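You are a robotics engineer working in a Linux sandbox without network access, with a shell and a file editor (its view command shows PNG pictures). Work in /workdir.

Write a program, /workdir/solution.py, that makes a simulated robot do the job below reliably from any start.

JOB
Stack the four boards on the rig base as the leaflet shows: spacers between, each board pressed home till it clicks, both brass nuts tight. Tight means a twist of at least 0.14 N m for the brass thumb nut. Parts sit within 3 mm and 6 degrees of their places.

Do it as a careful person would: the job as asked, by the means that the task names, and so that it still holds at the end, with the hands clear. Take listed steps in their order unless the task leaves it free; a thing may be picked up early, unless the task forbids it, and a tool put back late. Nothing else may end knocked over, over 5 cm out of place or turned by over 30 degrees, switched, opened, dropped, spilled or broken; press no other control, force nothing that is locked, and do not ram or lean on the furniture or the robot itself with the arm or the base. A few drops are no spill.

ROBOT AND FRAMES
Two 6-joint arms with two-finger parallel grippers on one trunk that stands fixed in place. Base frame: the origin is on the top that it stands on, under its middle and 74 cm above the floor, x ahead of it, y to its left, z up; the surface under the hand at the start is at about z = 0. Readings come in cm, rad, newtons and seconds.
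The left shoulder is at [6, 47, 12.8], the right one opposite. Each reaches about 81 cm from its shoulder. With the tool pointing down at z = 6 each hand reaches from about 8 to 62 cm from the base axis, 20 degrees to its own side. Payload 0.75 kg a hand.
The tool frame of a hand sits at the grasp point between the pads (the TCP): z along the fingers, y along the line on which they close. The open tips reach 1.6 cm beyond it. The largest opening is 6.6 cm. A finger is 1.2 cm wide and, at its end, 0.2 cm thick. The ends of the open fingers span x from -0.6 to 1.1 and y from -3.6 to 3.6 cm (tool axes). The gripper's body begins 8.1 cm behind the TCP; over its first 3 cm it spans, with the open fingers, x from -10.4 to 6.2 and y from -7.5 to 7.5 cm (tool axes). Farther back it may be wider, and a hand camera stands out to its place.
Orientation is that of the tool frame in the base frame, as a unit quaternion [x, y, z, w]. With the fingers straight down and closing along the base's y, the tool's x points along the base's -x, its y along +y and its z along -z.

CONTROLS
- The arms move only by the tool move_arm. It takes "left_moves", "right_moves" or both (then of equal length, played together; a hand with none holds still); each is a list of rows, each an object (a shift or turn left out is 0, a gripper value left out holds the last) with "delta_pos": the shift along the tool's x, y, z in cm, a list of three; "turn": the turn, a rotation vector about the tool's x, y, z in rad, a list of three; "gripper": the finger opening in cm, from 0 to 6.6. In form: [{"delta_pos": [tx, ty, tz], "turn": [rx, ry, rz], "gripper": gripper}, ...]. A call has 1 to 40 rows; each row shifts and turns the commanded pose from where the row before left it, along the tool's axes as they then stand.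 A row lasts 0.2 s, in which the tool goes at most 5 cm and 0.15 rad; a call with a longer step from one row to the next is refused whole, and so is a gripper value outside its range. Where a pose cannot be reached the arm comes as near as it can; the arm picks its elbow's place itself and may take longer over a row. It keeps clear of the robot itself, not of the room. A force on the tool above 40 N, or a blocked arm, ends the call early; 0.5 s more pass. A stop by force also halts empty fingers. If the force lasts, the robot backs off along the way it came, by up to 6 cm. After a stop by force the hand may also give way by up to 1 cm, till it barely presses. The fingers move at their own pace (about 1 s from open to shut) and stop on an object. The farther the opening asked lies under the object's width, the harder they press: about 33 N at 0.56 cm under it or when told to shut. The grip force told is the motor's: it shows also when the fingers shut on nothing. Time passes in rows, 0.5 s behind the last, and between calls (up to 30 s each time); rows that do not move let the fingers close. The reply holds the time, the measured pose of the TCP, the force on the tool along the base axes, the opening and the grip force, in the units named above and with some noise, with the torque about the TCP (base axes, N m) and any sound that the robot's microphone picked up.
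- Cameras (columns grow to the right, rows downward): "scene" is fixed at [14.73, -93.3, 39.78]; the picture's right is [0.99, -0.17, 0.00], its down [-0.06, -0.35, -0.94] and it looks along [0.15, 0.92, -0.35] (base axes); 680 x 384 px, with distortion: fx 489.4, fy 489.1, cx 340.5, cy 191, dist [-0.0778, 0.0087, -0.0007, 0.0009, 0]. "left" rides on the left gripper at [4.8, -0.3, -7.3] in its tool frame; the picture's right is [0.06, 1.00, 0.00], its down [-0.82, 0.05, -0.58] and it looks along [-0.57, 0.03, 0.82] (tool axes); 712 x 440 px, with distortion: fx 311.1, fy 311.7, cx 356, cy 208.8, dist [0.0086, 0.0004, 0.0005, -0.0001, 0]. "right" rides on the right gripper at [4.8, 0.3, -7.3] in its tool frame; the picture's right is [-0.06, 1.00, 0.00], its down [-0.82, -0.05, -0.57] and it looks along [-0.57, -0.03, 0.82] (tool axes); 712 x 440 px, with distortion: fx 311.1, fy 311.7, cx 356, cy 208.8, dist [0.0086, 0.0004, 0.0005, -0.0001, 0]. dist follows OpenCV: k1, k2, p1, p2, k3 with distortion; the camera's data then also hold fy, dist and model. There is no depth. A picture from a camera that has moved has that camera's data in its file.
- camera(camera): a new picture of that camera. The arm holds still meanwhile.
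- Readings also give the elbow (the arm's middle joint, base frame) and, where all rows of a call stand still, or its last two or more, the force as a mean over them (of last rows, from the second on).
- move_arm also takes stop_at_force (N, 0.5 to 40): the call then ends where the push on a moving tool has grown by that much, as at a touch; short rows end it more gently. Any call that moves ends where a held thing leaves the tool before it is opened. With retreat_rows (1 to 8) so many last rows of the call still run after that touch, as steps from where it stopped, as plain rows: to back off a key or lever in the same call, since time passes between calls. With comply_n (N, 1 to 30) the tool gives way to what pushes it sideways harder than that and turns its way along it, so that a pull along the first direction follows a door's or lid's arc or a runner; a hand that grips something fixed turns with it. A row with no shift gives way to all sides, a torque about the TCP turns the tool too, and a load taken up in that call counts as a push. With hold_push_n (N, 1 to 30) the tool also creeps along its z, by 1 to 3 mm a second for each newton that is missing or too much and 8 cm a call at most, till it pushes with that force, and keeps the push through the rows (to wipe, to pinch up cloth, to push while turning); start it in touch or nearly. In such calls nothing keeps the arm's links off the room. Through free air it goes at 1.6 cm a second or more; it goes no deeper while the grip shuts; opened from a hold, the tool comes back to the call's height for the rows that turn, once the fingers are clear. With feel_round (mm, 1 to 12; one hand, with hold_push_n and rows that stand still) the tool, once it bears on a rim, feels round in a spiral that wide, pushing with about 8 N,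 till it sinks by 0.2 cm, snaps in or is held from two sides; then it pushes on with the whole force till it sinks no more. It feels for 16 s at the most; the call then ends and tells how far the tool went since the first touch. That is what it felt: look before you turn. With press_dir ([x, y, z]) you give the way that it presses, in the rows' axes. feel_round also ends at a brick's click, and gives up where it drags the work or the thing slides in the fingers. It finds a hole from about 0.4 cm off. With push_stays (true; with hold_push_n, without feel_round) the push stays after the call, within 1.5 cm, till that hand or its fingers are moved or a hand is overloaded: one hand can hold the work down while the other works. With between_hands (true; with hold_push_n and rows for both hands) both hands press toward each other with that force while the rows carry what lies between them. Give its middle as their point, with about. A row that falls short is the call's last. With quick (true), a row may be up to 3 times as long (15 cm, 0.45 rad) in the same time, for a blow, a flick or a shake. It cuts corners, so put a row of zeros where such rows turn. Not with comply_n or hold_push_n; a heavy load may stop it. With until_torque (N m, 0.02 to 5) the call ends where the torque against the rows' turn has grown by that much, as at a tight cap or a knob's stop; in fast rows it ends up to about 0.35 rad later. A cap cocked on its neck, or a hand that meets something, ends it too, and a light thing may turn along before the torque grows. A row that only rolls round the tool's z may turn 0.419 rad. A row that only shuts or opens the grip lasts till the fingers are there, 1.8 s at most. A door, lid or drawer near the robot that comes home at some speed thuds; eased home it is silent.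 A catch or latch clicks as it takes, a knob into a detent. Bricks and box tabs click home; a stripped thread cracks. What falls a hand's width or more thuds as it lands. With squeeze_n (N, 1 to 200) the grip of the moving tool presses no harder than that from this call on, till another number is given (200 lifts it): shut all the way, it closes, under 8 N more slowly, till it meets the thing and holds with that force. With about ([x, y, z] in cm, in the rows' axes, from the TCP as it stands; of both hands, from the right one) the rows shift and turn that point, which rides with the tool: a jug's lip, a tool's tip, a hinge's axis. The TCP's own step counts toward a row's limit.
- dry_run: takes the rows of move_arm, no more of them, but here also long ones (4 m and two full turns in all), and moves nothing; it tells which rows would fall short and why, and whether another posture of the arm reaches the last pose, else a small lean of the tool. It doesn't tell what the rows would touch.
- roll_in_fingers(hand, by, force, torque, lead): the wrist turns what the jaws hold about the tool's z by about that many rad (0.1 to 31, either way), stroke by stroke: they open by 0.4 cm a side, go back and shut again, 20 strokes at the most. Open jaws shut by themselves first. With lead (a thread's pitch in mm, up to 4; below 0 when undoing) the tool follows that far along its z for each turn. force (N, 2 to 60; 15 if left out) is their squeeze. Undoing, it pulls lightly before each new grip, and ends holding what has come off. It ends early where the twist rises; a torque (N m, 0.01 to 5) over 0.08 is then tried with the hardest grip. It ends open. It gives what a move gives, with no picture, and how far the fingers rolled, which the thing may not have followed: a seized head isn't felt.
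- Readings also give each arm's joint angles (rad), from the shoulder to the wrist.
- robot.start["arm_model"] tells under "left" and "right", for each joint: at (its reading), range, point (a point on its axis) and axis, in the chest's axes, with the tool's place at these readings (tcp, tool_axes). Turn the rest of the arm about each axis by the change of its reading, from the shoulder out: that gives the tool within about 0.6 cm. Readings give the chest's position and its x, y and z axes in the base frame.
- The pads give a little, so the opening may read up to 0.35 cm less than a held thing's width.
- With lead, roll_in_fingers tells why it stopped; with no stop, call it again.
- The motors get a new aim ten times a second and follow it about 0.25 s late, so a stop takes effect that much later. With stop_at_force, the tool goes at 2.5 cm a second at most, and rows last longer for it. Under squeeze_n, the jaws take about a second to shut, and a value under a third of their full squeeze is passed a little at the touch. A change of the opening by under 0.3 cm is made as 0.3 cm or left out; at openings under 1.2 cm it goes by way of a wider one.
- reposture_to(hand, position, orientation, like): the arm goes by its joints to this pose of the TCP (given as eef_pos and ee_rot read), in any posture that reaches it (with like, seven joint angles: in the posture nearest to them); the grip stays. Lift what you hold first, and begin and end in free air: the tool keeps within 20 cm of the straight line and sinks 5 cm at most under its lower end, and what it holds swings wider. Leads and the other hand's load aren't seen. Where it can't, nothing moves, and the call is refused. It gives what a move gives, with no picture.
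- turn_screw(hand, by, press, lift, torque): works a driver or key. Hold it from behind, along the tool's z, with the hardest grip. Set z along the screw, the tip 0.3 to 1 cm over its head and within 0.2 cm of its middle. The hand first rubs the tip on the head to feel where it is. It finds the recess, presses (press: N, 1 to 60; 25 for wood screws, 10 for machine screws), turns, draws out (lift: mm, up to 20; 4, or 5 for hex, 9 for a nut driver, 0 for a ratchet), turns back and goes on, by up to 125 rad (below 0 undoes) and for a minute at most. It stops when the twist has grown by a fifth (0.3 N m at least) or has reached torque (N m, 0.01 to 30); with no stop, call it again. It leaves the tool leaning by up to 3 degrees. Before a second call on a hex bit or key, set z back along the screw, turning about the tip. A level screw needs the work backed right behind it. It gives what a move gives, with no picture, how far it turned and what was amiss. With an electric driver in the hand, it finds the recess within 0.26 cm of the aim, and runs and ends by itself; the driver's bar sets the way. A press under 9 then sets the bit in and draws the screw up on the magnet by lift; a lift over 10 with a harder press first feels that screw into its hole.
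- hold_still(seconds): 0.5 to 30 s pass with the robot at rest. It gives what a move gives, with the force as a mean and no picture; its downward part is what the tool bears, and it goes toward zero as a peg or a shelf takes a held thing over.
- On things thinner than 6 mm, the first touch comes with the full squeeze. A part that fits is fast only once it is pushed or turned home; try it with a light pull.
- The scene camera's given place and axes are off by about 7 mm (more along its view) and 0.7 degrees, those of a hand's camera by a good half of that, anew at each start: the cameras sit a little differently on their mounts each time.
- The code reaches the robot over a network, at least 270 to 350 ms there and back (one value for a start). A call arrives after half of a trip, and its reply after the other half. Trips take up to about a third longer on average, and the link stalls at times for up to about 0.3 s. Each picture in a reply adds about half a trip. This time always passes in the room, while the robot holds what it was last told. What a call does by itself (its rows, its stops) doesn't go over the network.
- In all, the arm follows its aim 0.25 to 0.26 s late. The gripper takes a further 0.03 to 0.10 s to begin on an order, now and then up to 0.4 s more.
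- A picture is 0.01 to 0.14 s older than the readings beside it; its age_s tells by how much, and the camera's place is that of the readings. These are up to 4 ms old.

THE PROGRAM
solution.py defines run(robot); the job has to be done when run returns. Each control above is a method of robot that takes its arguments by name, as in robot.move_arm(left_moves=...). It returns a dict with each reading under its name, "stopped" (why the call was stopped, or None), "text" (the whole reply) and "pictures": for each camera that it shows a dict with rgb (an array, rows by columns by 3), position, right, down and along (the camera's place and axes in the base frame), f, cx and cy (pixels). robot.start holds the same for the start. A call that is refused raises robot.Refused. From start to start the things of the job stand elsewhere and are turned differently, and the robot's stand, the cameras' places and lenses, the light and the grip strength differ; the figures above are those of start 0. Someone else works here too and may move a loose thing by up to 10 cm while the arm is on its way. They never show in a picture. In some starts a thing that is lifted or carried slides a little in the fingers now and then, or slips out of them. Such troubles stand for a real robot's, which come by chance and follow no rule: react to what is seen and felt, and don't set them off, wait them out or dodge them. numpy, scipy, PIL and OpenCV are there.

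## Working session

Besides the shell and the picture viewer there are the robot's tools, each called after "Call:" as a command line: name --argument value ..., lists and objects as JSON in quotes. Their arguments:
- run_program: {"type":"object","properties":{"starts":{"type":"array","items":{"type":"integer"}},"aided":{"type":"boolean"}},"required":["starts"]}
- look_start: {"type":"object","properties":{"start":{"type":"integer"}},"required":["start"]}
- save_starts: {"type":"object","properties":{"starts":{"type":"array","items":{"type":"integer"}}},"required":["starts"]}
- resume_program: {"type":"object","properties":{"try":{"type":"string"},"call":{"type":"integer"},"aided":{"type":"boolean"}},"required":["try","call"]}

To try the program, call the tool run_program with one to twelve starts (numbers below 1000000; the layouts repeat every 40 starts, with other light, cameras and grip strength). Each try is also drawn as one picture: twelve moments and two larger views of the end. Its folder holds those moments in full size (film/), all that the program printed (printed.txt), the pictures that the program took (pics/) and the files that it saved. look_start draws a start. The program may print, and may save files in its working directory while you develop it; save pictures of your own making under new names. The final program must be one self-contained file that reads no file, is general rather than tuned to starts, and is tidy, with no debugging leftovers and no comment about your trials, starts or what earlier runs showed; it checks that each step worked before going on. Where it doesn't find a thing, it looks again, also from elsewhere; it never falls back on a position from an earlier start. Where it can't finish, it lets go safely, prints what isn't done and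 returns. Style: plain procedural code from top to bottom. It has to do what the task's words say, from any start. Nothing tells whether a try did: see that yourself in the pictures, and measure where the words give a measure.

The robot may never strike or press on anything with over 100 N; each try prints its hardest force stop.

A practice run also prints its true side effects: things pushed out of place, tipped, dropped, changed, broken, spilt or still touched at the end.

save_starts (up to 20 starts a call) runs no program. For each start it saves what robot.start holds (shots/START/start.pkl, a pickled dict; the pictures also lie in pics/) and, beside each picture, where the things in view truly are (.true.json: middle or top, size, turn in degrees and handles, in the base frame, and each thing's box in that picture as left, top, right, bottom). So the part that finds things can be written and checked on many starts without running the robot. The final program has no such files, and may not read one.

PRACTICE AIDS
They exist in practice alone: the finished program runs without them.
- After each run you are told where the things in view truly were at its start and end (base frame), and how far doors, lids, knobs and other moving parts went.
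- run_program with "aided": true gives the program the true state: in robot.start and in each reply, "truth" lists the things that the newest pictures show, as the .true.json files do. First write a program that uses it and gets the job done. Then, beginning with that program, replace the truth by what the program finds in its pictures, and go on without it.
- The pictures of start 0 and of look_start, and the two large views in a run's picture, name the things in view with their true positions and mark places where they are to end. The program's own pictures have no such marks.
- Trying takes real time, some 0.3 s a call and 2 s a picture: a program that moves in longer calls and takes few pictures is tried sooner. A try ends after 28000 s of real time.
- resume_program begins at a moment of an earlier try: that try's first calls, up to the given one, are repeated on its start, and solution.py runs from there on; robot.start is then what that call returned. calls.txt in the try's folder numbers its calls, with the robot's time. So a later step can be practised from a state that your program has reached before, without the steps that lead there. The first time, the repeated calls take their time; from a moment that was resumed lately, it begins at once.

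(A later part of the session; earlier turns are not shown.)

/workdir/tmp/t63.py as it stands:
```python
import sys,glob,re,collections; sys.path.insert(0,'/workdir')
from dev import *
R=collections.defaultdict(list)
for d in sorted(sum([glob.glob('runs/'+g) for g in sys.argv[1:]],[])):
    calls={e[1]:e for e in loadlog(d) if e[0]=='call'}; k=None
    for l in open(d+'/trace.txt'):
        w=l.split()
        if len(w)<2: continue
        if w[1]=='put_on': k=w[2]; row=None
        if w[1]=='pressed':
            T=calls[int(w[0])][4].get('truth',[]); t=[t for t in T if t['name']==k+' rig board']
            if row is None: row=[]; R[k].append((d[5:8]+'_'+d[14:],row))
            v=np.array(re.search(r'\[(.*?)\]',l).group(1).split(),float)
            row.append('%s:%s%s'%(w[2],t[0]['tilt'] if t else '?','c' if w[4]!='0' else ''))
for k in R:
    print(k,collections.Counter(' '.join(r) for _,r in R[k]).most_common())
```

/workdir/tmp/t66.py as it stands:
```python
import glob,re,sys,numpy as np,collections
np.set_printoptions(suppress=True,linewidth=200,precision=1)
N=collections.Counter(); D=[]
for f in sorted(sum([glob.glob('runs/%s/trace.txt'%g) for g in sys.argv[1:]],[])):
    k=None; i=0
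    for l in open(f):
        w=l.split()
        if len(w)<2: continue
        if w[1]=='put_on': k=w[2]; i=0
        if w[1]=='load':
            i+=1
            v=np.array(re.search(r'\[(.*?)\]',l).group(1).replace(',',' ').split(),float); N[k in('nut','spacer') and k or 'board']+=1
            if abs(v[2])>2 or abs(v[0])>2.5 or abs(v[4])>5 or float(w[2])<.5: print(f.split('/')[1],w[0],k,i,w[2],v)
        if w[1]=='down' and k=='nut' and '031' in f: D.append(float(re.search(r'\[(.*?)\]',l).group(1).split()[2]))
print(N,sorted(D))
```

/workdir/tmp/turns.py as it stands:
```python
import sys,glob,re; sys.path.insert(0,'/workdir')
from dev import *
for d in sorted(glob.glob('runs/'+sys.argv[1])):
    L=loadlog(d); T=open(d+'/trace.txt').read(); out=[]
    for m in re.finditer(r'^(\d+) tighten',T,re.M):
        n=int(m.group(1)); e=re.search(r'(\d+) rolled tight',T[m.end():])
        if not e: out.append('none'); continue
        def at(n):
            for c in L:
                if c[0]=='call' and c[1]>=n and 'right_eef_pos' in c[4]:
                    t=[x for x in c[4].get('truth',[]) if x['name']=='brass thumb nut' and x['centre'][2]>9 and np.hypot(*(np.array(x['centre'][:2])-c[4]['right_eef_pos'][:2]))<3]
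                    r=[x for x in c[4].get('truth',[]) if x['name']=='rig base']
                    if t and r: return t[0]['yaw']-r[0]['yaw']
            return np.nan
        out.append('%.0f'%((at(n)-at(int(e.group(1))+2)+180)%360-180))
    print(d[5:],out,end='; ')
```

Call:
run_program --starts '[1083,1125,1166,1209,1250,1291,1332,1373,1414,1456,1497,1538]' --aided true

```text
start 1083: the program ran to its end; ended at 962 s after 496 calls; force stops 0; side effects: none; picture: runs/037_start1083/film.png
truly, at the start (base frame, cm): nylon spacer middle [17.7, -17.0, 0.8], turned 66.0 degrees; nylon spacer middle [24.1, -33.2, 0.8], turned -101.0 degrees; nylon spacer middle [13.3, -14.7, 0.8], turned -16.0 degrees; nylon spacer middle [17.4, -22.8, 0.8], turned -34.0 degrees; nylon spacer middle [14.2, -7.7, 0.8], turned -103.0 degrees; nylon spacer middle [10.5, -29.7, 0.8], turned -118.0 degrees; nylon spacer middle [23.0, 3.1, 0.8], turned 173.0 degrees; nylon spacer middle [31.2, -32.7, 0.8], turned -124.0 degrees; green rig board middle [37.4, -40.4, 1.1], turned -80.0 degrees; red rig board middle [28.9, -5.1, 1.1], turned -86.0 degrees; blue rig board middle [27.1, -40.8, 1.1], turned -90.0 degrees; white rig board middle [38.8, -6.7, 1.1], turned -91.0 degrees; brass thumb nut middle [21.8, -17.7, 0.9], turned -65.0 degrees; brass thumb nut middle [21.8, -24.0, 0.9], turned -88.0 degrees; thumb nut middle [23.0, 36.2, 11.4], turned -90.0 degrees; processor card middle [23.0, 33.2, 6.6], turned -90.0 degrees
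truly, at the end (base frame, cm): nylon spacer middle [29.9, -26.2, 4.3], turned -162.0 degrees; nylon spacer middle [29.9, -26.3, 6.0], turned -99.0 degrees; nylon spacer middle [29.9, -26.2, 7.7], turned 179.0 degrees; green rig board middle [30.6, -22.0, 3.5], turned -91.0 degrees; red rig board middle [30.6, -22.0, 5.2], turned -91.0 degrees; blue rig board middle [30.6, -22.0, 6.9], turned -91.0 degrees; white rig board middle [30.6, -22.0, 8.6], turned -91.0 degrees; brass thumb nut middle [29.9, -26.2, 9.5], turned -71.0 degrees; brass thumb nut middle [30.1, -17.8, 9.5], turned -93.0 degrees; thumb nut middle [23.0, 36.2, 11.4], turned -90.0 degrees; processor card middle [23.0, 33.2, 6.6], turned -90.0 degrees; cage lid middle [23.0, 29.0, 11.5], turned -90.0 degrees; rig base middle [30.6, -22.0, 4.8], turned -91.0 degrees; card stand middle [22.0, 44.0, 2.2], turned -90.0 degrees; new card middle [23.0, 30.4, 6.6], turned -90.0 degrees; leaflet middle [59.0, 29.0, 13.3], turned -90.0 degrees
The four boards are stacked and clicked home, and both nuts are tight.

start 1125: the program ran to its end; ended at 992 s after 508 calls; force stops 0; side effects: none; picture: runs/037_start1125/film.png
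truly, at the start (base frame, cm): nylon spacer middle [29.7, -7.2, 0.8], turned 53.0 degrees; nylon spacer middle [26.9, -26.0, 0.8], turned -77.0 degrees; nylon spacer middle [26.4, -14.4, 0.8], turned -75.0 degrees; nylon spacer middle [25.2, -29.7, 0.8], turned -113.0 degrees; nylon spacer middle [14.3, -11.2, 0.8], turned -60.0 degrees; nylon spacer middle [21.8, -34.6, 0.8], turned -113.0 degrees; nylon spacer middle [23.6, -3.8, 0.8], turned -109.0 degrees; nylon spacer middle [18.1, -41.4, 0.8], turned -92.0 degrees; green rig board middle [43.1, -36.0, 1.1], turned -103.0 degrees; red rig board middle [35.7, -4.2, 1.1], turned -95.0 degrees; blue rig board middle [33.5, -38.3, 1.1], turned -73.0 degrees; white rig board middle [43.6, -1.6, 1.1], turned -91.0 degrees; brass thumb nut middle [26.7, -18.7, 0.9], turned -97.0 degrees; brass thumb nut middle [21.1, -22.4, 0.9], turned -41.0 degrees; thumb nut middle [28.0, 36.2, 11.4], turned -90.0 degrees; cage lid middle [28.0, 29.0, 11.5], turned -90.0 degrees
truly, at the end (base frame, cm): nylon spacer middle [34.9, -26.2, 2.6], turned 5.0 degrees; nylon spacer middle [34.9, -26.2, 6.0], turned -88.0 degrees; nylon spacer middle [34.9, -26.2, 4.3], turned -75.0 degrees; nylon spacer middle [34.9, -26.2, 7.7], turned -178.0 degrees; green rig board middle [35.5, -22.0, 3.5], turned -90.0 degrees; red rig board middle [35.5, -22.0, 5.2], turned -90.0 degrees; blue rig board middle [35.5, -22.0, 6.9], turned -90.0 degrees; white rig board middle [35.5, -22.0, 8.6], turned -90.0 degrees; brass thumb nut middle [34.9, -26.2, 9.5], turned -90.0 degrees; brass thumb nut middle [34.9, -17.8, 9.5], turned -111.0 degrees; thumb nut middle [28.0, 36.2, 11.4], turned -90.0 degrees; cage lid middle [28.0, 29.0, 11.5],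 turned -90.0 degrees; card stand middle [27.0, 44.0, 2.2], turned -90.0 degrees; rig base middle [35.5, -22.0, 4.8], turned -90.0 degrees; card cage middle [28.0, 29.0, 5.8], turned -90.0 degrees; thumb nut middle [28.0, 21.8, 11.4], turned -90.0 degrees
The four boards are stacked and clicked home, and both nuts are tight.

start 1166: the program ran to its end; ended at 966 s after 505 calls; force stops 0; side effects: none; picture: runs/037_start1166/film.png
truly, at the start (base frame, cm): nylon spacer middle [18.7, -18.7, 0.8], turned -65.0 degrees; nylon spacer middle [22.2, -30.9, 0.8], turned -102.0 degrees; nylon spacer middle [25.5, -8.4, 0.8], turned -99.0 degrees; nylon spacer middle [19.3, -29.8, 0.8], turned -108.0 degrees; nylon spacer middle [18.5, -11.5, 0.8], turned -23.0 degrees; nylon spacer middle [25.8, -30.4, 0.8], turned -114.0 degrees; nylon spacer middle [35.6, -11.2, 0.8], turned -96.0 degrees; nylon spacer middle [37.6, -46.3, 0.8], turned -71.0 degrees; green rig board middle [44.9, -40.6, 1.1], turned -82.0 degrees; red rig board middle [33.1, -2.1, 1.1], turned -99.0 degrees; blue rig board middle [34.3, -38.3, 1.1], turned -108.0 degrees; white rig board middle [46.3, -11.4, 1.1], turned -84.0 degrees; brass thumb nut middle [25.3, -19.4, 0.9], turned 161.0 degrees; brass thumb nut middle [24.5, -25.5, 0.9], turned -95.0 degrees; thumb nut middle [28.0, 36.2, 11.4], turned -90.0 degrees; processor card middle [28.0, 33.2, 6.6], turned -90.0 degrees
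truly, at the end (base frame, cm): green rig board middle [35.5, -22.0, 3.5], turned -90.0 degrees; red rig board middle [35.5, -22.0, 5.2], turned -90.0 degrees; blue rig board middle [35.5, -22.0, 6.9], turned -90.0 degrees; white rig board middle [35.5, -22.0, 8.6], turned -90.0 degrees; brass thumb nut middle [34.9, -17.8, 9.5], turned 152.0 degrees; brass thumb nut middle [34.9, -26.2, 9.5], turned -150.0 degrees; thumb nut middle [28.0, 36.2, 11.4], turned -90.0 degrees; processor card middle [28.0, 33.2, 6.6], turned -90.0 degrees; card stand middle [27.0, 44.0, 2.2], turned -90.0 degrees; cage lid middle [28.0, 29.0, 11.5], turned -90.0 degrees; new card middle [28.0, 30.4, 6.6], turned -90.0 degrees; program card middle [28.0, 27.6, 6.6], turned -90.0 degrees; card cage middle [28.0, 29.0, 5.8], turned -90.0 degrees; serial card middle [28.0, 24.8, 6.6], turned -90.0 degrees; thumb nut middle [28.0, 21.8, 11.4], turned -90.0 degrees; rig base middle [35.5, -22.0, 4.8], turned -90.0 degrees
The four boards are stacked and clicked home, and both nuts are tight.

start 1209: the program ran to its end; ended at 940 s after 492 calls; force stops 0; side effects: none; picture: runs/037_start1209/film.png
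truly, at the start (base frame, cm): nylon spacer middle [27.9, -20.1, 0.8], turned -77.0 degrees; nylon spacer middle [19.9, -22.1, 0.8], turned -84.0 degrees; nylon spacer middle [21.3, -25.4, 0.8], turned -61.0 degrees; nylon spacer middle [35.6, -31.6, 0.8], turned -108.0 degrees; nylon spacer middle [28.0, -35.4, 0.8], turned -102.0 degrees; green rig board middle [46.3, -36.7, 1.1], turned -83.0 degrees; red rig board middle [32.8, -3.2, 1.1], turned -81.0 degrees; blue rig board middle [35.2, -41.0, 1.1], turned -67.0 degrees; white rig board middle [44.0, -5.0, 1.1], turned 159.0 degrees; brass thumb nut middle [23.7, -20.9, 0.9], turned 123.0 degrees; brass thumb nut middle [25.8, -26.2, 0.9], turned -85.0 degrees; thumb nut middle [28.0, 36.2, 11.4], turned -90.0 degrees; processor card middle [28.0, 33.2, 6.6], turned -90.0 degrees; card stand middle [27.0, 44.0, 2.2], turned -90.0 degrees; cage lid middle [28.0, 29.0, 11.5], turned -90.0 degrees; new card middle [28.0, 30.4, 6.6], turned -90.0 degrees
truly, at the end (base frame, cm): nylon spacer middle [34.9, -26.2, 6.0], turned -116.0 degrees; nylon spacer middle [34.9, -26.2, 7.7], turned -155.0 degrees; green rig board middle [35.5, -22.0, 3.5], turned -90.0 degrees; red rig board middle [35.5, -22.0, 5.2], turned -90.0 degrees; blue rig board middle [35.5, -22.0, 6.9], turned -90.0 degrees; white rig board middle [35.5, -22.0, 8.6], turned -91.0 degrees; brass thumb nut middle [34.9, -17.8, 9.5], turned 90.0 degrees; brass thumb nut middle [34.9, -26.2, 9.5], turned -122.0 degrees; thumb nut middle [28.0, 36.2, 11.4], turned -90.0 degrees; processor card middle [28.0, 33.2, 6.6], turned -90.0 degrees; card stand middle [27.0, 44.0, 2.2], turned -90.0 degrees; cage lid middle [28.0, 29.0, 11.5], turned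 -90.0 degrees; new card middle [28.0, 30.4, 6.6], turned -90.0 degrees; program card middle [28.0, 27.6, 6.6], turned -90.0 degrees; card cage middle [28.0, 29.0, 5.8], turned -90.0 degrees; thumb nut middle [28.0, 21.8, 11.4], turned -90.0 degrees
The four boards are stacked and clicked home, and both nuts are tight.

start 1250: the program ran to its end; ended at 933 s after 505 calls; force stops 0; side effects: none; picture: runs/037_start1250/film.png
truly, at the start (base frame, cm): nylon spacer middle [26.1, -26.7, 0.8], turned -92.0 degrees; nylon spacer middle [22.2, -9.7, 0.8], turned -75.0 degrees; nylon spacer middle [27.6, -32.7, 0.8], turned -108.0 degrees; nylon spacer middle [30.2, -45.1, 0.8], turned -111.0 degrees; nylon spacer middle [24.3, -39.0, 0.8], turned -99.0 degrees; green rig board middle [44.6, -37.5, 1.1], turned -93.0 degrees; red rig board middle [32.1, -5.6, 1.1], turned -94.0 degrees; blue rig board middle [36.2, -37.5, 1.1], turned -78.0 degrees; white rig board middle [42.6, -4.9, 1.1], turned -104.0 degrees; brass thumb nut middle [21.7, -26.5, 0.9], turned -112.0 degrees; brass thumb nut middle [25.2, -21.7, 0.9], turned -76.0 degrees; thumb nut middle [28.0, 36.2, 11.4], turned -90.0 degrees; cage lid middle [28.0, 29.0, 11.5], turned -90.0 degrees; processor card middle [28.0, 33.2, 6.6], turned -90.0 degrees; new card middle [28.0, 30.4, 6.6], turned -90.0 degrees; card stand middle [27.0, 44.0, 2.2], turned -90.0 degrees
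truly, at the end (base frame, cm): nylon spacer middle [34.9, -26.2, 6.0], turned -151.0 degrees; green rig board middle [35.5, -22.0, 3.5], turned -90.0 degrees; red rig board middle [35.5, -22.0, 5.2], turned -90.0 degrees; blue rig board middle [35.5, -22.0, 6.9], turned -90.0 degrees; white rig board middle [35.5, -22.0, 8.6], turned -90.0 degrees; brass thumb nut middle [34.9, -17.8, 9.5], turned -165.0 degrees; brass thumb nut middle [34.9, -26.2, 9.5], turned -105.0 degrees; thumb nut middle [28.0, 36.2, 11.4], turned -90.0 degrees; cage lid middle [28.0, 29.0, 11.5], turned -90.0 degrees; processor card middle [28.0, 33.2, 6.6], turned -90.0 degrees; new card middle [28.0, 30.4, 6.6], turned -90.0 degrees; rig base middle [35.5, -22.0, 4.8], turned -90.0 degrees; card stand middle [27.0, 44.0, 2.2], turned -90.0 degrees; program card middle [28.0, 27.6, 6.6], turned -90.0 degrees; thumb nut middle [28.0, 21.8, 11.4], turned -90.0 degrees; serial card middle [28.0, 24.8, 6.6], turned -90.0 degrees
The four boards are stacked and clicked home, and both nuts are tight.

start 1291: the program ran to its end; ended at 959 s after 506 calls; force stops 0; side effects: none; picture: runs/037_start1291/film.png
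truly, at the start (base frame, cm): nylon spacer middle [28.0, -19.0, 0.8], turned -87.0 degrees; nylon spacer middle [25.6, -28.1, 0.8], turned -90.0 degrees; nylon spacer middle [17.4, -16.7, 0.8], turned -29.0 degrees; nylon spacer middle [17.8, -26.4, 0.8], turned -124.0 degrees; nylon spacer middle [30.2, -12.7, 0.8], turned -43.0 degrees; nylon spacer middle [20.9, -29.8, 0.8], turned -98.0 degrees; nylon spacer middle [25.4, -9.5, 0.8], turned -58.0 degrees; nylon spacer middle [19.5, -44.3, 0.8], turned -28.0 degrees; green rig board middle [44.6, -38.1, 1.1], turned -45.0 degrees; red rig board middle [35.8, -2.5, 1.1], turned -110.0 degrees; blue rig board middle [32.5, -42.7, 1.1], turned -73.0 degrees; white rig board middle [45.4, -8.9, 1.1], turned -100.0 degrees; brass thumb nut middle [22.7, -17.8, 0.9], turned -74.0 degrees; brass thumb nut middle [22.3, -24.7, 0.9], turned -98.0 degrees; thumb nut middle [28.0, 36.2, 11.4], turned -90.0 degrees; processor card middle [28.0, 33.2, 6.6], turned -90.0 degrees
truly, at the end (base frame, cm): nylon spacer middle [34.9, -26.1, 4.3], turned -44.0 degrees; green rig board middle [35.6, -21.9, 3.5], turned -90.0 degrees; red rig board middle [35.6, -21.9, 5.2], turned -90.0 degrees; blue rig board middle [35.6, -21.9, 6.9], turned -90.0 degrees; white rig board middle [35.6, -21.9, 8.6], turned -90.0 degrees; brass thumb nut middle [34.9, -26.1, 9.5], turned -123.0 degrees; brass thumb nut middle [35.0, -17.7, 9.5], turned -152.0 degrees; thumb nut middle [28.0, 36.2, 11.4], turned -90.0 degrees; processor card middle [28.0, 33.2, 6.6], turned -90.0 degrees; cage lid middle [28.0, 29.0, 11.5], turned -90.0 degrees; new card middle [28.0, 30.4, 6.6], turned -90.0 degrees; card stand middle [27.0, 44.0, 2.2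], turned -90.0 degrees; program card middle [28.0, 27.6, 6.6], turned -90.0 degrees; rig base middle [35.6, -21.9, 4.8], turned -90.0 degrees; card cage middle [28.0, 29.0, 5.8], turned -90.0 degrees; thumb nut middle [28.0, 21.8, 11.4], turned -90.0 degrees
The four boards are stacked and clicked home, and both nuts are tight.

start 1332: the program ran to its end; ended at 1069 s after 569 calls; force stops 0; side effects: none; picture: runs/037_start1332/film.png
truly, at the start (base frame, cm): nylon spacer middle [28.4, -12.1, 0.8], turned -102.0 degrees; nylon spacer middle [21.4, -32.7, 0.8], turned -94.0 degrees; nylon spacer middle [26.6, -18.4, 0.8], turned -94.0 degrees; nylon spacer middle [25.7, -22.2, 0.8], turned -121.0 degrees; nylon spacer middle [19.4, -14.6, 0.8], turned -107.0 degrees; nylon spacer middle [26.2, -39.4, 0.8], turned 81.0 degrees; nylon spacer middle [35.3, -48.5, 0.8], turned 166.0 degrees; green rig board middle [43.6, -42.4, 1.1], turned -85.0 degrees; red rig board middle [33.6, -7.6, 1.1], turned -90.0 degrees; blue rig board middle [33.7, -36.9, 1.1], turned -93.0 degrees; white rig board middle [41.5, -2.8, 1.1], turned -83.0 degrees; brass thumb nut middle [21.9, -19.2, 0.9], turned -103.0 degrees; brass thumb nut middle [21.4, -23.8, 0.9], turned -108.0 degrees; thumb nut middle [28.0, 36.2, 11.4], turned -90.0 degrees; processor card middle [28.0, 33.2, 6.6], turned -90.0 degrees; card stand middle [27.0, 44.0, 2.2], turned -90.0 degrees
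truly, at the end (base frame, cm): green rig board middle [35.5, -22.1, 3.5], turned -91.0 degrees; red rig board middle [35.5, -22.1, 5.2], turned -91.0 degrees; blue rig board middle [35.5, -22.1, 6.9], turned -91.0 degrees; white rig board middle [35.5, -22.1, 8.6], turned -91.0 degrees; brass thumb nut middle [34.8, -26.3, 9.5], turned -163.0 degrees; brass thumb nut middle [34.9, -17.9, 9.5], turned -164.0 degrees; thumb nut middle [28.0, 36.2, 11.4], turned -90.0 degrees; processor card middle [28.0, 33.2, 6.6], turned -90.0 degrees; card stand middle [27.0, 44.0, 2.2], turned -90.0 degrees; cage lid middle [28.0, 29.0, 11.5], turned -90.0 degrees; new card middle [28.0, 30.4, 6.6], turned -90.0 degrees; program card middle [28.0, 27.6, 6.6], turned -90.0 degrees; card cage middle [28.0, 29.0, 5.8], turned -90.0 degrees; serial card middle [28.0, 24.8, 6.6], turned -90.0 degrees; thumb nut middle [28.0, 21.8, 11.4], turned -90.0 degrees; rig base middle [35.5, -22.1, 4.8], turned -91.0 degrees
The four boards are stacked and clicked home, and both nuts are tight.

start 1373: the program ran to its end; ended at 1118 s after 551 calls; force stops 0; side effects: none; picture: runs/037_start1373/film.png
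truly, at the start (base frame, cm): nylon spacer middle [21.3, -11.9, 0.8], turned -28.0 degrees; nylon spacer middle [19.2, -27.2, 0.8], turned -64.0 degrees; nylon spacer middle [20.8, -15.8, 0.8], turned -109.0 degrees; nylon spacer middle [26.3, -33.2, 0.8], turned -69.0 degrees; nylon spacer middle [14.9, -17.5, 0.8], turned -121.0 degrees; nylon spacer middle [22.0, -40.9, 0.8], turned -70.0 degrees; nylon spacer middle [36.4, 3.0, 0.8], turned -99.0 degrees; nylon spacer middle [23.5, -46.0, 0.8], turned 130.0 degrees; green rig board middle [42.8, -38.7, 1.1], turned -69.0 degrees; red rig board middle [31.6, -7.1, 1.1], turned -96.0 degrees; blue rig board middle [32.0, -39.4, 1.1], turned -93.0 degrees; white rig board middle [42.4, -3.9, 1.1], turned -83.0 degrees; brass thumb nut middle [27.0, -16.8, 0.9], turned -95.0 degrees; brass thumb nut middle [24.0, -21.4, 0.9], turned -130.0 degrees; red tray middle [28.3, 11.4, 1.3], turned -90.0 degrees; thumb nut middle [28.0, 21.8, 11.4], turned -90.0 degrees
truly, at the end (base frame, cm): nylon spacer middle [34.8, -26.1, 7.7], turned -175.0 degrees; nylon spacer middle [34.9, -26.1, 4.3], turned -117.0 degrees; nylon spacer middle [34.8, -26.1, 6.0], turned -91.0 degrees; nylon spacer middle [34.8, -26.1, 2.6], turned -158.0 degrees; green rig board middle [35.5, -21.9, 3.5], turned -91.0 degrees; red rig board middle [35.5, -21.9, 5.2], turned -91.0 degrees; blue rig board middle [35.5, -21.9, 6.9], turned -91.0 degrees; white rig board middle [35.5, -21.9, 8.6], turned -92.0 degrees; brass thumb nut middle [35.0, -17.7, 9.5], turned -105.0 degrees; brass thumb nut middle [34.8, -26.1, 9.5], turned -163.0 degrees; thumb nut middle [28.0, 36.2, 11.4], turned -90.0 degrees; cage lid middle [28.0, 29.0, 11.5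], turned -90.0 degrees; card stand middle [27.0, 44.0, 2.2], turned -90.0 degrees; thumb nut middle [28.0, 21.8, 11.4], turned -90.0 degrees; card cage middle [28.0, 29.0, 5.8], turned -90.0 degrees; rig base middle [35.5, -21.9, 4.8], turned -91.0 degrees
The four boards are stacked and clicked home, and both nuts are tight.

start 1414: the program ran to its end; ended at 970 s after 500 calls; force stops 0; side effects: none; picture: runs/037_start1414/film.png
truly, at the start (base frame, cm): nylon spacer middle [24.2, -13.6, 0.8], turned 129.0 degrees; nylon spacer middle [21.5, -32.3, 0.8], turned -97.0 degrees; nylon spacer middle [18.6, -10.0, 0.8], turned -93.0 degrees; nylon spacer middle [28.1, -29.3, 0.8], turned -112.0 degrees; nylon spacer middle [18.8, -37.4, 0.8], turned -109.0 degrees; nylon spacer middle [38.1, 6.1, 0.8], turned -88.0 degrees; nylon spacer middle [38.2, -31.8, 0.8], turned -105.0 degrees; green rig board middle [41.4, -42.2, 1.1], turned -87.0 degrees; red rig board middle [34.4, -5.7, 1.1], turned -78.0 degrees; blue rig board middle [32.8, -39.5, 1.1], turned -84.0 degrees; white rig board middle [42.8, -4.2, 1.1], turned -90.0 degrees; brass thumb nut middle [26.5, -19.0, 0.9], turned 17.0 degrees; brass thumb nut middle [23.6, -26.6, 0.9], turned -150.0 degrees; red tray middle [28.3, 11.4, 1.3], turned -90.0 degrees; thumb nut middle [28.0, 21.8, 11.4], turned -90.0 degrees; rig base middle [35.5, -22.0, 4.8], turned -90.0 degrees
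truly, at the end (base frame, cm): nylon spacer middle [34.9, -17.8, 4.3], turned 66.0 degrees; nylon spacer middle [34.9, -26.2, 4.3], turned -138.0 degrees; nylon spacer middle [34.8, -26.2, 7.7], turned -165.0 degrees; nylon spacer middle [34.9, -26.1, 6.0], turned -143.0 degrees; nylon spacer middle [34.9, -26.2, 2.6], turned -145.0 degrees; nylon spacer middle [34.9, -17.8, 7.7], turned 178.0 degrees; green rig board middle [35.5, -22.0, 3.5], turned -91.0 degrees; red rig board middle [35.5, -22.0, 5.2], turned -90.0 degrees; blue rig board middle [35.5, -22.0, 6.9], turned -90.0 degrees; white rig board middle [35.5, -22.0, 8.6], turned -90.0 degrees; brass thumb nut middle [34.8, -26.2, 9.5], turned 6.0 degrees; brass thumb nut middle [34.9, -17.8, 9.5], turned 172.0 degrees; thumb nut middle [28.0, 36.2, 11.4], turned -90.0 degrees; cage lid middle [28.0, 29.0, 11.5], turned -90.0 degrees; card stand middle [27.0, 44.0, 2.2], turned -90.0 degrees; thumb nut middle [28.0, 21.8, 11.4], turned -90.0 degrees
The four boards are stacked and clicked home, and both nuts are tight.

start 1456: the program ran to its end; ended at 946 s after 513 calls; force stops 0; side effects: none; picture: runs/037_start1456/film.png
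truly, at the start (base frame, cm): nylon spacer middle [27.0, -18.2, 0.8], turned 7.0 degrees; nylon spacer middle [26.3, -23.3, 0.8], turned -80.0 degrees; nylon spacer middle [30.2, -11.7, 0.8], turned -99.0 degrees; nylon spacer middle [29.2, -37.8, 0.8], turned 173.0 degrees; nylon spacer middle [13.9, -14.1, 0.8], turned -88.0 degrees; nylon spacer middle [30.2, -33.4, 0.8], turned -60.0 degrees; nylon spacer middle [26.9, -9.1, 0.8], turned -122.0 degrees; nylon spacer middle [21.1, -36.0, 0.8], turned -104.0 degrees; green rig board middle [46.7, -40.8, 1.1], turned -104.0 degrees; red rig board middle [33.2, -1.8, 1.1], turned -77.0 degrees; blue rig board middle [38.0, -41.9, 1.1], turned -95.0 degrees; white rig board middle [44.8, -6.6, 1.1], turned -82.0 degrees; brass thumb nut middle [20.8, -20.7, 0.9], turned -114.0 degrees; brass thumb nut middle [22.3, -27.2, 0.9], turned -98.0 degrees; thumb nut middle [28.0, 36.2, 11.4], turned -90.0 degrees; cage lid middle [28.0, 29.0, 11.5], turned -90.0 degrees
truly, at the end (base frame, cm): nylon spacer middle [34.9, -26.2, 6.0], turned -91.0 degrees; nylon spacer middle [34.9, -26.1, 2.6], turned -47.0 degrees; nylon spacer middle [34.9, -26.1, 7.7], turned -167.0 degrees; nylon spacer middle [34.9, -26.1, 4.3], turned -99.0 degrees; green rig board middle [35.5, -22.0, 3.5], turned -90.0 degrees; red rig board middle [35.5, -22.0, 5.2], turned -90.0 degrees; blue rig board middle [35.5, -22.0, 6.9], turned -90.0 degrees; white rig board middle [35.5, -22.0, 8.6], turned -90.0 degrees; brass thumb nut middle [34.9, -17.8, 9.5], turned 166.0 degrees; brass thumb nut middle [34.9, -26.2, 9.5], turned -163.0 degrees; thumb nut middle [28.0, 36.2, 11.4], turned -90.0 degrees; cage lid middle [28.0, 29.0, 11.5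], turned -90.0 degrees; card stand middle [27.0, 44.0, 2.2], turned -90.0 degrees; rig base middle [35.5, -22.0, 4.8], turned -90.0 degrees; card cage middle [28.0, 29.0, 5.8], turned -90.0 degrees; thumb nut middle [28.0, 21.8, 11.4], turned -90.0 degrees
The four boards are stacked and clicked home, and both nuts are tight.

start 1497: the program ran to its end; ended at 1052 s after 546 calls; force stops 0; side effects: none; picture: runs/037_start1497/film.png
truly, at the start (base frame, cm): nylon spacer middle [22.3, -27.7, 0.8], turned -97.0 degrees; nylon spacer middle [14.6, -31.3, 0.8], turned -101.0 degrees; nylon spacer middle [18.1, -17.0, 0.8], turned -100.0 degrees; nylon spacer middle [17.5, -37.5, 0.8], turned -60.0 degrees; nylon spacer middle [20.7, -8.6, 0.8], turned -68.0 degrees; nylon spacer middle [21.9, -31.5, 0.8], turned -57.0 degrees; nylon spacer middle [19.4, -4.7, 0.8], turned -100.0 degrees; nylon spacer middle [18.0, -52.2, 0.8], turned -121.0 degrees; green rig board middle [38.9, -43.7, 1.1], turned 152.0 degrees; red rig board middle [27.4, -11.7, 1.1], turned -105.0 degrees; blue rig board middle [27.7, -42.2, 1.1], turned -91.0 degrees; white rig board middle [40.8, -7.4, 1.1], turned -109.0 degrees; brass thumb nut middle [17.0, -22.8, 0.9], turned -61.0 degrees; brass thumb nut middle [21.8, -23.1, 0.9], turned 82.0 degrees; thumb nut middle [23.0, 31.2, 11.4], turned -90.0 degrees; rig base middle [30.5, -27.0, 4.8], turned -90.0 degrees
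truly, at the end (base frame, cm): nylon spacer middle [29.9, -31.1, 6.0], turned -126.0 degrees; nylon spacer middle [29.9, -31.2, 2.6], turned -134.0 degrees; nylon spacer middle [29.9, -31.2, 4.3], turned -65.0 degrees; nylon spacer middle [29.9, -31.2, 7.7], turned -178.0 degrees; green rig board middle [30.5, -27.0, 3.5], turned -89.0 degrees; red rig board middle [30.5, -27.0, 5.2], turned -90.0 degrees; blue rig board middle [30.5, -27.0, 6.9], turned -90.0 degrees; white rig board middle [30.5, -27.0, 8.6], turned -90.0 degrees; brass thumb nut middle [29.8, -22.8, 9.5], turned -160.0 degrees; brass thumb nut middle [29.9, -31.2, 9.5], turned 90.0 degrees; rig base middle [30.5, -27.0, 4.8], turned -89.0 degrees; thumb nut middle [23.0, 31.2, 11.4], turned -90.0 degrees; card stand middle [22.0, 39.0, 2.2], turned -90.0 degrees; cage lid middle [23.0, 24.0, 11.5], turned -90.0 degrees; leaflet middle [59.0, 24.0, 13.3], turned -90.0 degrees; card cage middle [23.0, 24.0, 5.8], turned -90.0 degrees
The four boards are stacked and clicked home, and both nuts are tight.

start 1538: the program ran to its end; ended at 986 s after 509 calls; force stops 0; side effects: none; picture: runs/037_start1538/film.png
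truly, at the start (base frame, cm): nylon spacer middle [20.7, -22.0, 0.8], turned -64.0 degrees; nylon spacer middle [19.9, -34.2, 0.8], turned -122.0 degrees; nylon spacer middle [20.6, -38.1, 0.8], turned -58.0 degrees; nylon spacer middle [16.0, -39.5, 0.8], turned -78.0 degrees; nylon spacer middle [34.7, -53.4, 0.8], turned -51.0 degrees; green rig board middle [37.8, -42.1, 1.1], turned -77.0 degrees; red rig board middle [28.2, -7.8, 1.1], turned -76.0 degrees; blue rig board middle [28.3, -41.4, 1.1], turned -99.0 degrees; white rig board middle [38.8, -10.8, 1.1], turned -92.0 degrees; brass thumb nut middle [16.8, -27.7, 0.9], turned -100.0 degrees; brass thumb nut middle [20.9, -29.4, 0.9], turned -90.0 degrees; thumb nut middle [23.0, 31.2, 11.4], turned -90.0 degrees; card stand middle [22.0, 39.0, 2.2], turned -90.0 degrees; processor card middle [23.0, 28.2, 6.6], turned -90.0 degrees; cage lid middle [23.0, 24.0, 11.5], turned -90.0 degrees; new card middle [23.0, 25.4, 6.6], turned -90.0 degrees
truly, at the end (base frame, cm): green rig board middle [30.5, -27.0, 3.5], turned -90.0 degrees; red rig board middle [30.5, -27.0, 5.2], turned -90.0 degrees; blue rig board middle [30.5, -27.0, 6.9], turned -90.0 degrees; white rig board middle [30.5, -27.0, 8.6], turned -90.0 degrees; brass thumb nut middle [29.9, -31.2, 9.5], turned -139.0 degrees; brass thumb nut middle [29.9, -22.8, 9.5], turned -118.0 degrees; thumb nut middle [23.0, 31.2, 11.4], turned -90.0 degrees; rig base middle [30.5, -27.0, 4.8], turned -90.0 degrees; card stand middle [22.0, 39.0, 2.2], turned -90.0 degrees; processor card middle [23.0, 28.2, 6.6], turned -90.0 degrees; cage lid middle [23.0, 24.0, 11.5], turned -90.0 degrees; new card middle [23.0, 25.4, 6.6], turned -90.0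 degrees; leaflet middle [59.0, 24.0, 13.3], turned -90.0 degrees; program card middle [23.0, 22.6, 6.6], turned -90.0 degrees; card cage middle [23.0, 24.0, 5.8], turned -90.0 degrees; leaflet middle [57.0, -32.4, 13.3], turned -84.0 degrees
The four boards are stacked and clicked home, and both nuts are tight.
```

```bash
cd /workdir; python3 tmp/turns.py '037*' | cut -c1-200; grep -E "MISSED|PUT BACK|LOST|felt|further|  ! .*(stopped|thud|crack)" runs/037*/trace.txt | grep -v "the torque\|force on the tool changed" | cut -c6-170; python3 tmp/t66.py '037*' | cut -c1-150; python3 tmp/t63.py '037*' | tail -8 | cut -c1-200
```

```text
037_start1083 ['0', '0']; 037_start1125 ['0', '18']; 037_start1166 ['15', '-2']; 037_start1209 ['15', '1']; 037_start1250 ['15', '-1']; 037_start1291 ['-1', '0']; 037_start1332 ['-1', '-1']; 037_start
037_start1083/trace.txt:   34 MISSED spacer F [-0.1, 2.2, 4.4] Tz -0.15
037_start1083/trace.txt:  ! 244 move_arm None stopped in row 3 (right hand): it sank and bears again, or is held from two sides; the commanded pose is now t 1.03
037_start1083/trace.txt:   244 felt [ 0.6  0.2 15.5 -0.2  0.8 -0.4] F [1.6, 1.2, 1.9] Tz 0.07
037_start1083/trace.txt:  ! 267 move_arm None stopped in row 3 (right hand): it sank and bears again, or is held from two sides; the commanded pose is now t 1.03
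037_start1083/trace.txt:   267 felt [ 0.3  0.6 25.9 -2.3  1.   0.6] F [0.0, -0.4, 1.4] Tz -0.01
037_start1125/trace.txt:  ! 302 move_arm None stopped in row 3 (right hand): it sank and bears again, or is held from two sides; the commanded pose is now t 5.33
037_start1125/trace.txt:   302 felt [ 0.9 -0.6  4.6  0.2  0.6 -0.4] F [-1.6, -0.9, 1.0] Tz -0.04
037_start1166/trace.txt:   220 further [ 0.2 -0.2  5.9 -0.3  0.4  0.1] F [1.6, 0.5, 4.4] Tz 0.16
037_start1250/trace.txt:   238 MISSED spacer F [-0.3, 0.6, -4.8] Tz 0.01
037_start1291/trace.txt:  ! 264 move_arm None stopped in row 3 (right hand): it sank and bears again, or is held from two sides; the commanded pose is now t 1.06
037_start1291/trace.txt:   264 felt [ 0.2 -0.3 26.1 -0.6 -0.1  0.3] F [-2.3, -1.9, -1.9] Tz 0.03
037_start1332/trace.txt:  ! 51 move_arm None stopped in row 3 (right hand): it sank and bears again, or is held from two sides; the commanded pose is now t 1.04
037_start1332/trace.txt:   51 felt [ 0.6  0.1 14.6 -0.6  0.8 -0.1] F [-0.6, -0.2, -0.2] Tz 0.02
037_start1332/trace.txt:  ! 135 move_arm None stopped in row 3 (right hand): it sank and bears again, or is held from two sides; the commanded pose is now t 1.06
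037_start1332/trace.txt:   135 felt [-0.4  0.5 60.4 -0.2  0.1  0.6] F [1.4, 1.1, 2.1] Tz -0.01
037_start1373/trace.txt:   57 MISSED spacer F [0.7, 1.6, 3.4] Tz -0.11
037_start1373/trace.txt:   98 felt [ 1.2  1.8 55.5  0.4  4.4  0.7] F [1.0, 0.9, -0.7] Tz -0.04
037_start1373/trace.txt:   156 felt [ 0.4  1.2 60.7 -1.1  0.3 -0.3] F [-3.7, -2.3, -1.8] Tz -0.04
037_start1373/trace.txt:  ! 310 move_arm None stopped in row 3 (right hand): it sank and bears again, or is held from two sides; the commanded pose is now t 5.36
037_start1373/trace.txt:   310 felt [ 1.7  0.4  4.3 -0.6  0.6 -0.3] F [-1.8, -1.7, 1.3] Tz 0.0
037_start1373/trace.txt:   455 further [-0.2  0.3  5.2 -0.1  0.2  0. ] F [2.6, 3.4, 11.6] Tz 0.07
037_start1414/trace.txt:   41 MISSED spacer F [0.9, 1.0, 4.1] Tz -0.04
037_start1414/trace.txt:  ! 322 move_arm None stopped in row 3 (right hand): it sank and bears again, or is held from two sides; the commanded pose is now t 2.38
037_start1414/trace.txt:   322 felt [-0.1  0.1  5.8 -0.7  0.3  0.3] F [-2.0, -0.9, 0.5] Tz -0.05
037_start1497/trace.txt:   145 MISSED red F [0.9, 0.0, 3.8] Tz -0.12
037_start1497/trace.txt:   290 further [ 0.9 -1.1  5.   0.1  0.3 -0.2] F [-0.7, -1.0, 18.3] Tz 0.02
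037_start1497/trace.txt:  ! 410 move_arm None stopped in row 4 (right hand): the held thing left the tool; the commanded pose is now the measured one 0.0
037_start1497/trace.txt:   410 LOST [ 17.37 -22.22  12.4 ] F [1.2, 2.2, 1.5] Tz 0.06
037_start1538/trace.txt:   184 felt [ 0.1 -0.1 43.3 -0.4 -0.6  0.4] F [0.2, 0.1, 0.6] Tz 0.05
037_start1166 318 nut 1 0.49 [-0.  -0.6  0.2 -0.   0.1  0. ]
037_start1456 294 white 1 0.49 [ 0.6  0.1  1.3 -1.  -1.1 -0.9]
037_start1456 296 white 2 0.84 [ 1.5  0.5 -2.3  0.6  1.1  0.9]
Counter({'board': 144, 'spacer': 96, 'nut': 24}) []
green [('15:0c', 12)]
red [('15:0c', 11), ('15:0 18:0c', 1)]
blue [('15:0c', 8), ('15:0 18:0c', 2), ('15:0 18:0 21:0c', 2)]
white [('15:0c', 12)]
```

```bash
cd /workdir; python3 tmp/turns.py '037*' | cut -c150-400; grep -A22 "LOST" runs/037_start1497/trace.txt | cut -c1-200; grep -B6 "LOST" runs/037_start1497/trace.txt | cut -c1-200; cat exp/e13.py
```

```text
 ['-1', '0']; 037_start1332 ['-1', '-1']; 037_start1373 ['-1', '15']; 037_start1414 ['13', '0']; 037_start1456 ['16', '14']; 037_start1497 ['0', '16']; 037_start1538 ['11', '15']; 
   410 LOST [ 17.37 -22.22  12.4 ] F [1.2, 2.2, 1.5] Tz 0.06
   414 rig [(0.98, 54), (0.98, 54), (0.93, 25), (0.93, 25)] [-0.  -0.  -0.   0.   0.   0.2]
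   414 rig [(0.95, 56), (0.95, 56), (0.93, 27), (0.93, 27)] [-0.  -0.  -0.   0.   0.   0.2]
   414 rig [(0.43, 47), (0.43, 47), (0.42, 23), (0.35, 19)] [ 50.2   0.5   0.1   0.   -0.  179. ]
   416 rig [(0.98, 49), (0.98, 49), (1.0, 24), (1.0, 24)] [ 0.  -0.1 -0.   0.   0.  -0. ]
   416 rig [(0.86, 55), (0.86, 55), (0.78, 28), (0.78, 28)] [ 0.  -0.1 -0.   0.   0.  -0. ]
   416 rig [(0.41, 46), (0.42, 47), (0.36, 23), (0.36, 23)] [ 51.    0.5   0.3   0.   -0.  178.9]
422 stand_up nut t 776.3
   424 fallen [(array([ 16.77, -22.55,   1.21]), array([-0.64,  0.46,  0.61]), np.float64(0.93))]
   438 fallen []
   440 round 0.82 33 [ 0.01  0.07 -0.01]
   448 load 0.81 42 [-1.  -0.4  0.9  0.1  1.2  0. ]
   448 rig [(0.98, 93), (0.98, 93), (0.95, 54), (0.95, 54)] [-0.3  0.2  0.1  0.  -0.   0. ]
   450 aligned [0.5 1.  1.2 0.2 0.1 0.4] F [0.5, 0.2, 3.7] Tz 0.0
   451 down [-0.1 -0.2  5.7 -0.2 -0.  -0.1] F [0.3, 3.0, 4.1] Tz -0.07
   452 seated [-0.  -0.2  0.2 -0.   0.1  0.1] F [-2.8, -4.8, -3.4] Tz 0.06
   456 round 0.88 35 [ 0.01  0.01 -0.06]
456 tighten 1 t 843.4
   460 round 1.00 40 [-0.09 -0.02  0.03]
   462 grip 2.36 [0.09 0.05 2.29] 11.24 F [0.4, 0.5, 0.0] Tz -0.02
   463 inch -2.77 0.00 11.22 F [0.1, 0.3, 10.2] Tz 0.1
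   464 inch -2.73 -0.01 11.21 F [-0.5, -2.9, 7.2] Tz 0.08
   465 rolled free 2.84 2.23 [-0.11  0.06  2.17] 11.06 [-90.0] F [-1.3, -1.2, 10.8] Tz 0.08
   398 inch 2.25 0.36 10.66 F [-3.8, -1.8, 10.2] Tz 0.44
   399 inch 2.29 0.32 10.63 F [-0.7, -0.4, 9.6] Tz 0.39
   399 rolled tight 2.29 2.33 [-0.2   0.04  2.03] 10.63 [-90.0] F [-0.7, -0.4, 9.6] Tz 0.39
401 put_on nut 1 t 738.5
   403 round 0.78 31 [-0.08  0.04  0.  ]
  ! 410 move_arm None stopped in row 4 (right hand): the held thing left the tool; the commanded pose is now the measured one 0.0
   410 LOST [ 17.37 -22.22  12.4 ] F [1.2, 2.2, 1.5] Tz 0.06

def run(robot):
    global ROBOT, next_part, known
    robot = ROBOT = Spy(robot)
    real_next, real_known = next_part, known
    def tilted(tag):
        LOG(robot.n, tag, [(t['name'][:5], t['centre'], t['yaw'], t['tilt']) for t in robot.truth if t.get('tilt', 0) > 8 and ('spacer' in t['name'] or 'brass' in t['name'])])
    try:
        begin(robot); park_left_arm(robot)
        for view in calibrate(robot): note_parts(view)
        survey(robot)
        LOG('known', [len(known(k)) for k in ['spacer', 'nut'] + ORDER])
        def roomy(p): return min(apart(o, p['place']) for o in S['parts'] + [dict(kind='rig', place=S['rig'])] if o is not p) * (22 < polar(p['place'])[1] < 48)
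        for kind, yaw, lean, up in [('spacer', 0.5, 0.8, 1.5), ('nut', -0.8, 0.75, 1.5), ('spacer', -1.2, 0.85, 2.5), ('nut', 1.0, 0.9, 3.0)]:
            known = real_known
            next_part = lambda robot, kind: max(known(kind), key=roomy)
            pick(robot, kind)
            others = list(known(kind))
            at = tool()[:3, 3] * [1, 1, 0]
            g = hand(at + (2 + up) * Z, polar(tool())[0] + yaw, lean)
            if joints_for(g) is None: g = hand(at + (2 + up) * Z, polar(tool())[0], lean)
            travel(robot, [lifted(tool(), 3), lifted(g, 3), g])
            set_fingers(robot, 4)
            rise(robot, 3)
            known = lambda k: [p for p in real_known(k) if k != kind or all(apart(o, p['place']) > 0.5 for o in others)]
            S['missed'] = []
            seek_again(robot, pose(at)); tilted('dropped ' + kind)
            try: part = real_next(robot, kind); LOG(robot.n, 'GOT', part['place'][:3, 3] - at)
            except Failed as e: LOG(robot.n, 'FAILED', e)
            tilted('after')
    except Exception: LOG(traceback.format_exc()[-600:])
    snap(robot); LOG('end', robot.n)
```

```bash
cd /workdir; awk 'length>120 && !/trace\(/ {print FILENAME":"FNR": "$0}' src/*.py; cat names.py | head -30; python3 -c "import pyflakes" ; python3 -c "import pycodestyle"
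```

```text
src/a_geom.py:33: FINGER = np.array([[0.92, 0, 1.53], [0.92, 0.16, 1.53], [-0.09, 0, 1.53], [2.23, 3.52, -5.5], [-2.9, 0.7, -5.5]])  # its hull
src/a_geom.py:34: BODY = np.array([[0, 0, 0], [3.7, -7.4, -5], [3.7, 0, -5], [3.7, 7.4, -5], [6.2, 0, -8], [-10.4, 0, -10]])  # the TCP and corners
src/a_geom.py:44:     (19, -24), (19, -10), (16, -34), (27, -36), (27, -4), (37, -34), (38, -6), (19, -45), (9, -34), (15, 0), (10, -20), (30, -50),
src/a_geom.py:45:     (25, 8), (36, 6), (44, -46), (17, -54), (44, -20), (25, -44), (25, -55), (47, -5), (48, -35), (28, -26), (36, -14), (38, -45)]]
src/b_edges.py:54:     return np.vstack([rectangle(RIG_HALF, RIG_TOP, -GREY, 0.07)] + plate * [rectangle(PLATE_HALF, PLATE_TOP, GREY, 0.09)] + screws)
src/b_edges.py:77:             edges.append(side(size["r"] * flank + (size["hem"] + 0.15) * Z, size["r"] * flank + (size["high"] - 0.15) * Z, flank, mix, 7))
src/b_edges.py:82:             edges += [side(k * COLLAR_R * flank + 0.1 * Z, k * COLLAR_R * flank + 0.5 * Z, k * flank, mix, 4) for k in (-1, 1)]
src/b_edges.py:108:     good = in_view & (sample(view["clear"], found, cv2.INTER_NEAREST)[0] > 0) & (peak > 7) & (peak >= np.maximum(before, after))
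src/b_edges.py:133:             state = state - np.linalg.solve(normal_matrix + np.diag(slack ** -2), slope.T @ (miss * weight) + state / slack ** 2)
src/c_move.py:57:     return (from_foot + np.maximum(points[:, 2] - FOOT_TOP, 0)).min() > FOOT_R and from_foot[0] > FOOT_R + 1.2 and from_mast.min() > MAST_R
src/c_move.py:98:         S["aim"] = S["q"] + FRICTION * [0, 1, 0, 0, 0, 0]  # the command is now the measured pose, below which the arm sags
src/c_move.py:270:         bright, dark = (cv2.filter2D(both, -1, (signs == s) / (signs == s).sum(), borderType=cv2.BORDER_CONSTANT) for s in (1, -1))
src/c_move.py:294:     for height, lean, ahead in [(24, 0, 0.2), (20, 0, 0.2), (18, -0.2, 0.3), (20, 0.1, 0.3), (17, 0.2, 0.3), (15, 0.35, 0.3), (15, 0.5, 0.35)]:
src/c_move.py:311:     fits = [fit_outline(view, view["camera"], rig_outline(), guess @ flat(0, 0, turn), [1, 1, 1.5, 0.05, 0.05, 0.1], (10, 7, 5, 3, 2, 2))
src/c_move.py:320:     spread = np.linalg.inv(fit[3].T @ fit[3] + 1e-3 * np.eye(6)) + lever @ np.diag([0.02 ** 2] * 3 + [0.0008 ** 2] * 3) @ lever.T
src/c_move.py:337:     for x, y in [(33, -20), (33, -8), (33, -32), (42, -20), (24, -20), (42, -8), (42, -32), (24, -8), (24, -32), (33, 4)]:
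src/c_move.py:347:     for height, yaw, lean in [(15, 0, 0), (14, 0.1, 0.45), (14, -0.8, 0.2), (14, -1.6, 0.4), (14, -1.6, -0.2), (14, 0, -0.4),
src/c_move.py:348:                               (14, 0.8, 0), (14, 1.6, 0.5), (14, 1.6, -0.1), (14, 2.6, 0), (14, 1.6, -0.5), (26, 0.8, -0.1)]:
src/c_move.py:355:         fit = fit_outline(view, view["camera"], rig_outline(), S["rig"], [0.7, 0.7, 0.7, 0.04, 0.04, 0.05], (12, 8, 5, 3, 2, 2))
src/c_move.py:371:     S.update(arm=start["arm_model"]["right"], chest=pose(np.round(start["chest position"], 1), np.array(start["chest axes"]).T),
src/d_find.py:8:     return np.stack([cv2.warpAffine(image, shift, image.shape[1::-1], borderMode=cv2.BORDER_REPLICATE) for shift in shifts])
src/d_find.py:51:     fits = [fit_contour(view, kind, flat(x, y, 0, near[2, 3]), [0.3, 0.3, 0.05, 0, 0, 0]) for x, y in [near[:2, 3], *holes[:4]]]
src/e_job.py:34:     spots = [flat(*part["place"][:2, 3], yaw) @ pose([x, s * (reach + y), 0]) for s in (-1, 1) for x in (-0.8, 0.8) for y in (0, 0.9)]
src/e_job.py:41:     body = [[x, y, -8.1] for x in (-2.9, 2.4) for y in (0, 2.5, 5, 7.5)] + [[6.2, 1, -6.8], [4, 1, -6.8], [-7, 2.5, -10], [-10.4, 2.5, -10]]
src/e_job.py:64:             poses += [hand_for(inverse(grasp) @ part["place"], 0, height) for height in (ROD_TOP + 1.5, seat_of(part["kind"]))]
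src/e_job.py:77:         poses = hand(place[:3, 3], yaw, -way * lean) @ grip, hand(standing, yaw + turn, way * min(tilt - lean, 0.68)) @ grip
src/e_job.py:109:     for places, least in ((S["missed"][::-1], 0.75), (sorted(TABLE, key=lambda place: np.linalg.norm(place - last)), 0.4)):
src/e_job.py:121:     return min(known(kind), key=lambda part: (part["score"] < 0.4, min([apart(board, part["place"]) for board in boards], default=0)))
src/e_job.py:238:     """Fit the held part anew, for it may slide in the fingers. Gives its pose in the tool's frame, and whether it was seen."""
src/e_job.py:241:         guesses = [nudge(held, np.r_[0, 0, sink, 0, tilt, 0]) for sink in (0, 0.6, 1.3, -0.6) for tilt in (0, -0.13, 0.13, -0.26, 0.26)]
src/e_job.py:246:         fits = [fit_outline(view, camera, outline, pose(shift * X) @ held, [0.3, 0.1, 0.05, 0.01, 0.03, 0], (4, 3, 2, 2))
src/f_run.py:37:         if np.hypot(*gap(S["rig"], before)[:2]) < 0.2:  # it has not moved, and the last look from above was the finer one
src/f_run.py:58:     short = flat(-0.06 * np.cos(bearing), -0.06 * np.sin(bearing), 0)  # the arm yields outward where the load meets a rim
src/f_run.py:78:     if abs(gap(now, held)[4]) > 0.06 or depth_of(now) < 0.15:  # a board that only one rod has entered tilts between the fingers
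src/f_run.py:122:             fit = fit_outline(view, view["camera"], board_outline(kind), place, [0.3, 0.3, 0.3, 0.03, 0.03, 0.05], (10, 7, 5, 3, 2, 2))
src/f_run.py:156:         spot = hand(carry(S["rig"], [x, 0, stack_top() + 0.9 + 0.6 * (place == "headers")]), yaw) @ pose([-0.4, 0, -TIP])
src/f_run.py:220:         move(robot, [dict(rows_along([S["read"], nudge(S["read"], -jacobian(S["q"]) @ trail())])[0], gripper=0)] + [{}] * 4)
src/f_run.py:271:     steps = [step for colour in ORDER for step in (("spacer", -1), ("spacer", 1), (colour, 0))] + [("nut", -1), ("nut", 1)]
"""report global names that are used but not defined, and top-level names that are never used"""
import sys,symtable,builtins,ast
src=open(sys.argv[1]).read(); top=symtable.symtable(src,'s','exec')
defined={s.get_name() for s in top.get_symbols() if s.is_assigned() or s.is_imported() or s.is_namespace()}
used=set()
def walk(t):
    for s in t.get_symbols():
        if s.is_referenced() and (s.is_global() or t is top): used.add(s.get_name())
        if s.is_declared_global() and s.is_assigned(): defined.add(s.get_name())
    for c in t.get_children(): walk(c)
walk(top)
print('undefined:',sorted(used-defined-set(dir(builtins))),'unused:',sorted(defined-used))Traceback (most recent call last):
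  File "<string>", line 1, in <module>
    import pyflakes
ModuleNotFoundError: No module named 'pyflakes'
Traceback (most recent call last):
  File "<string>", line 1, in <module>
    import pycodestyle
ModuleNotFoundError: No module named 'pycodestyle'
```

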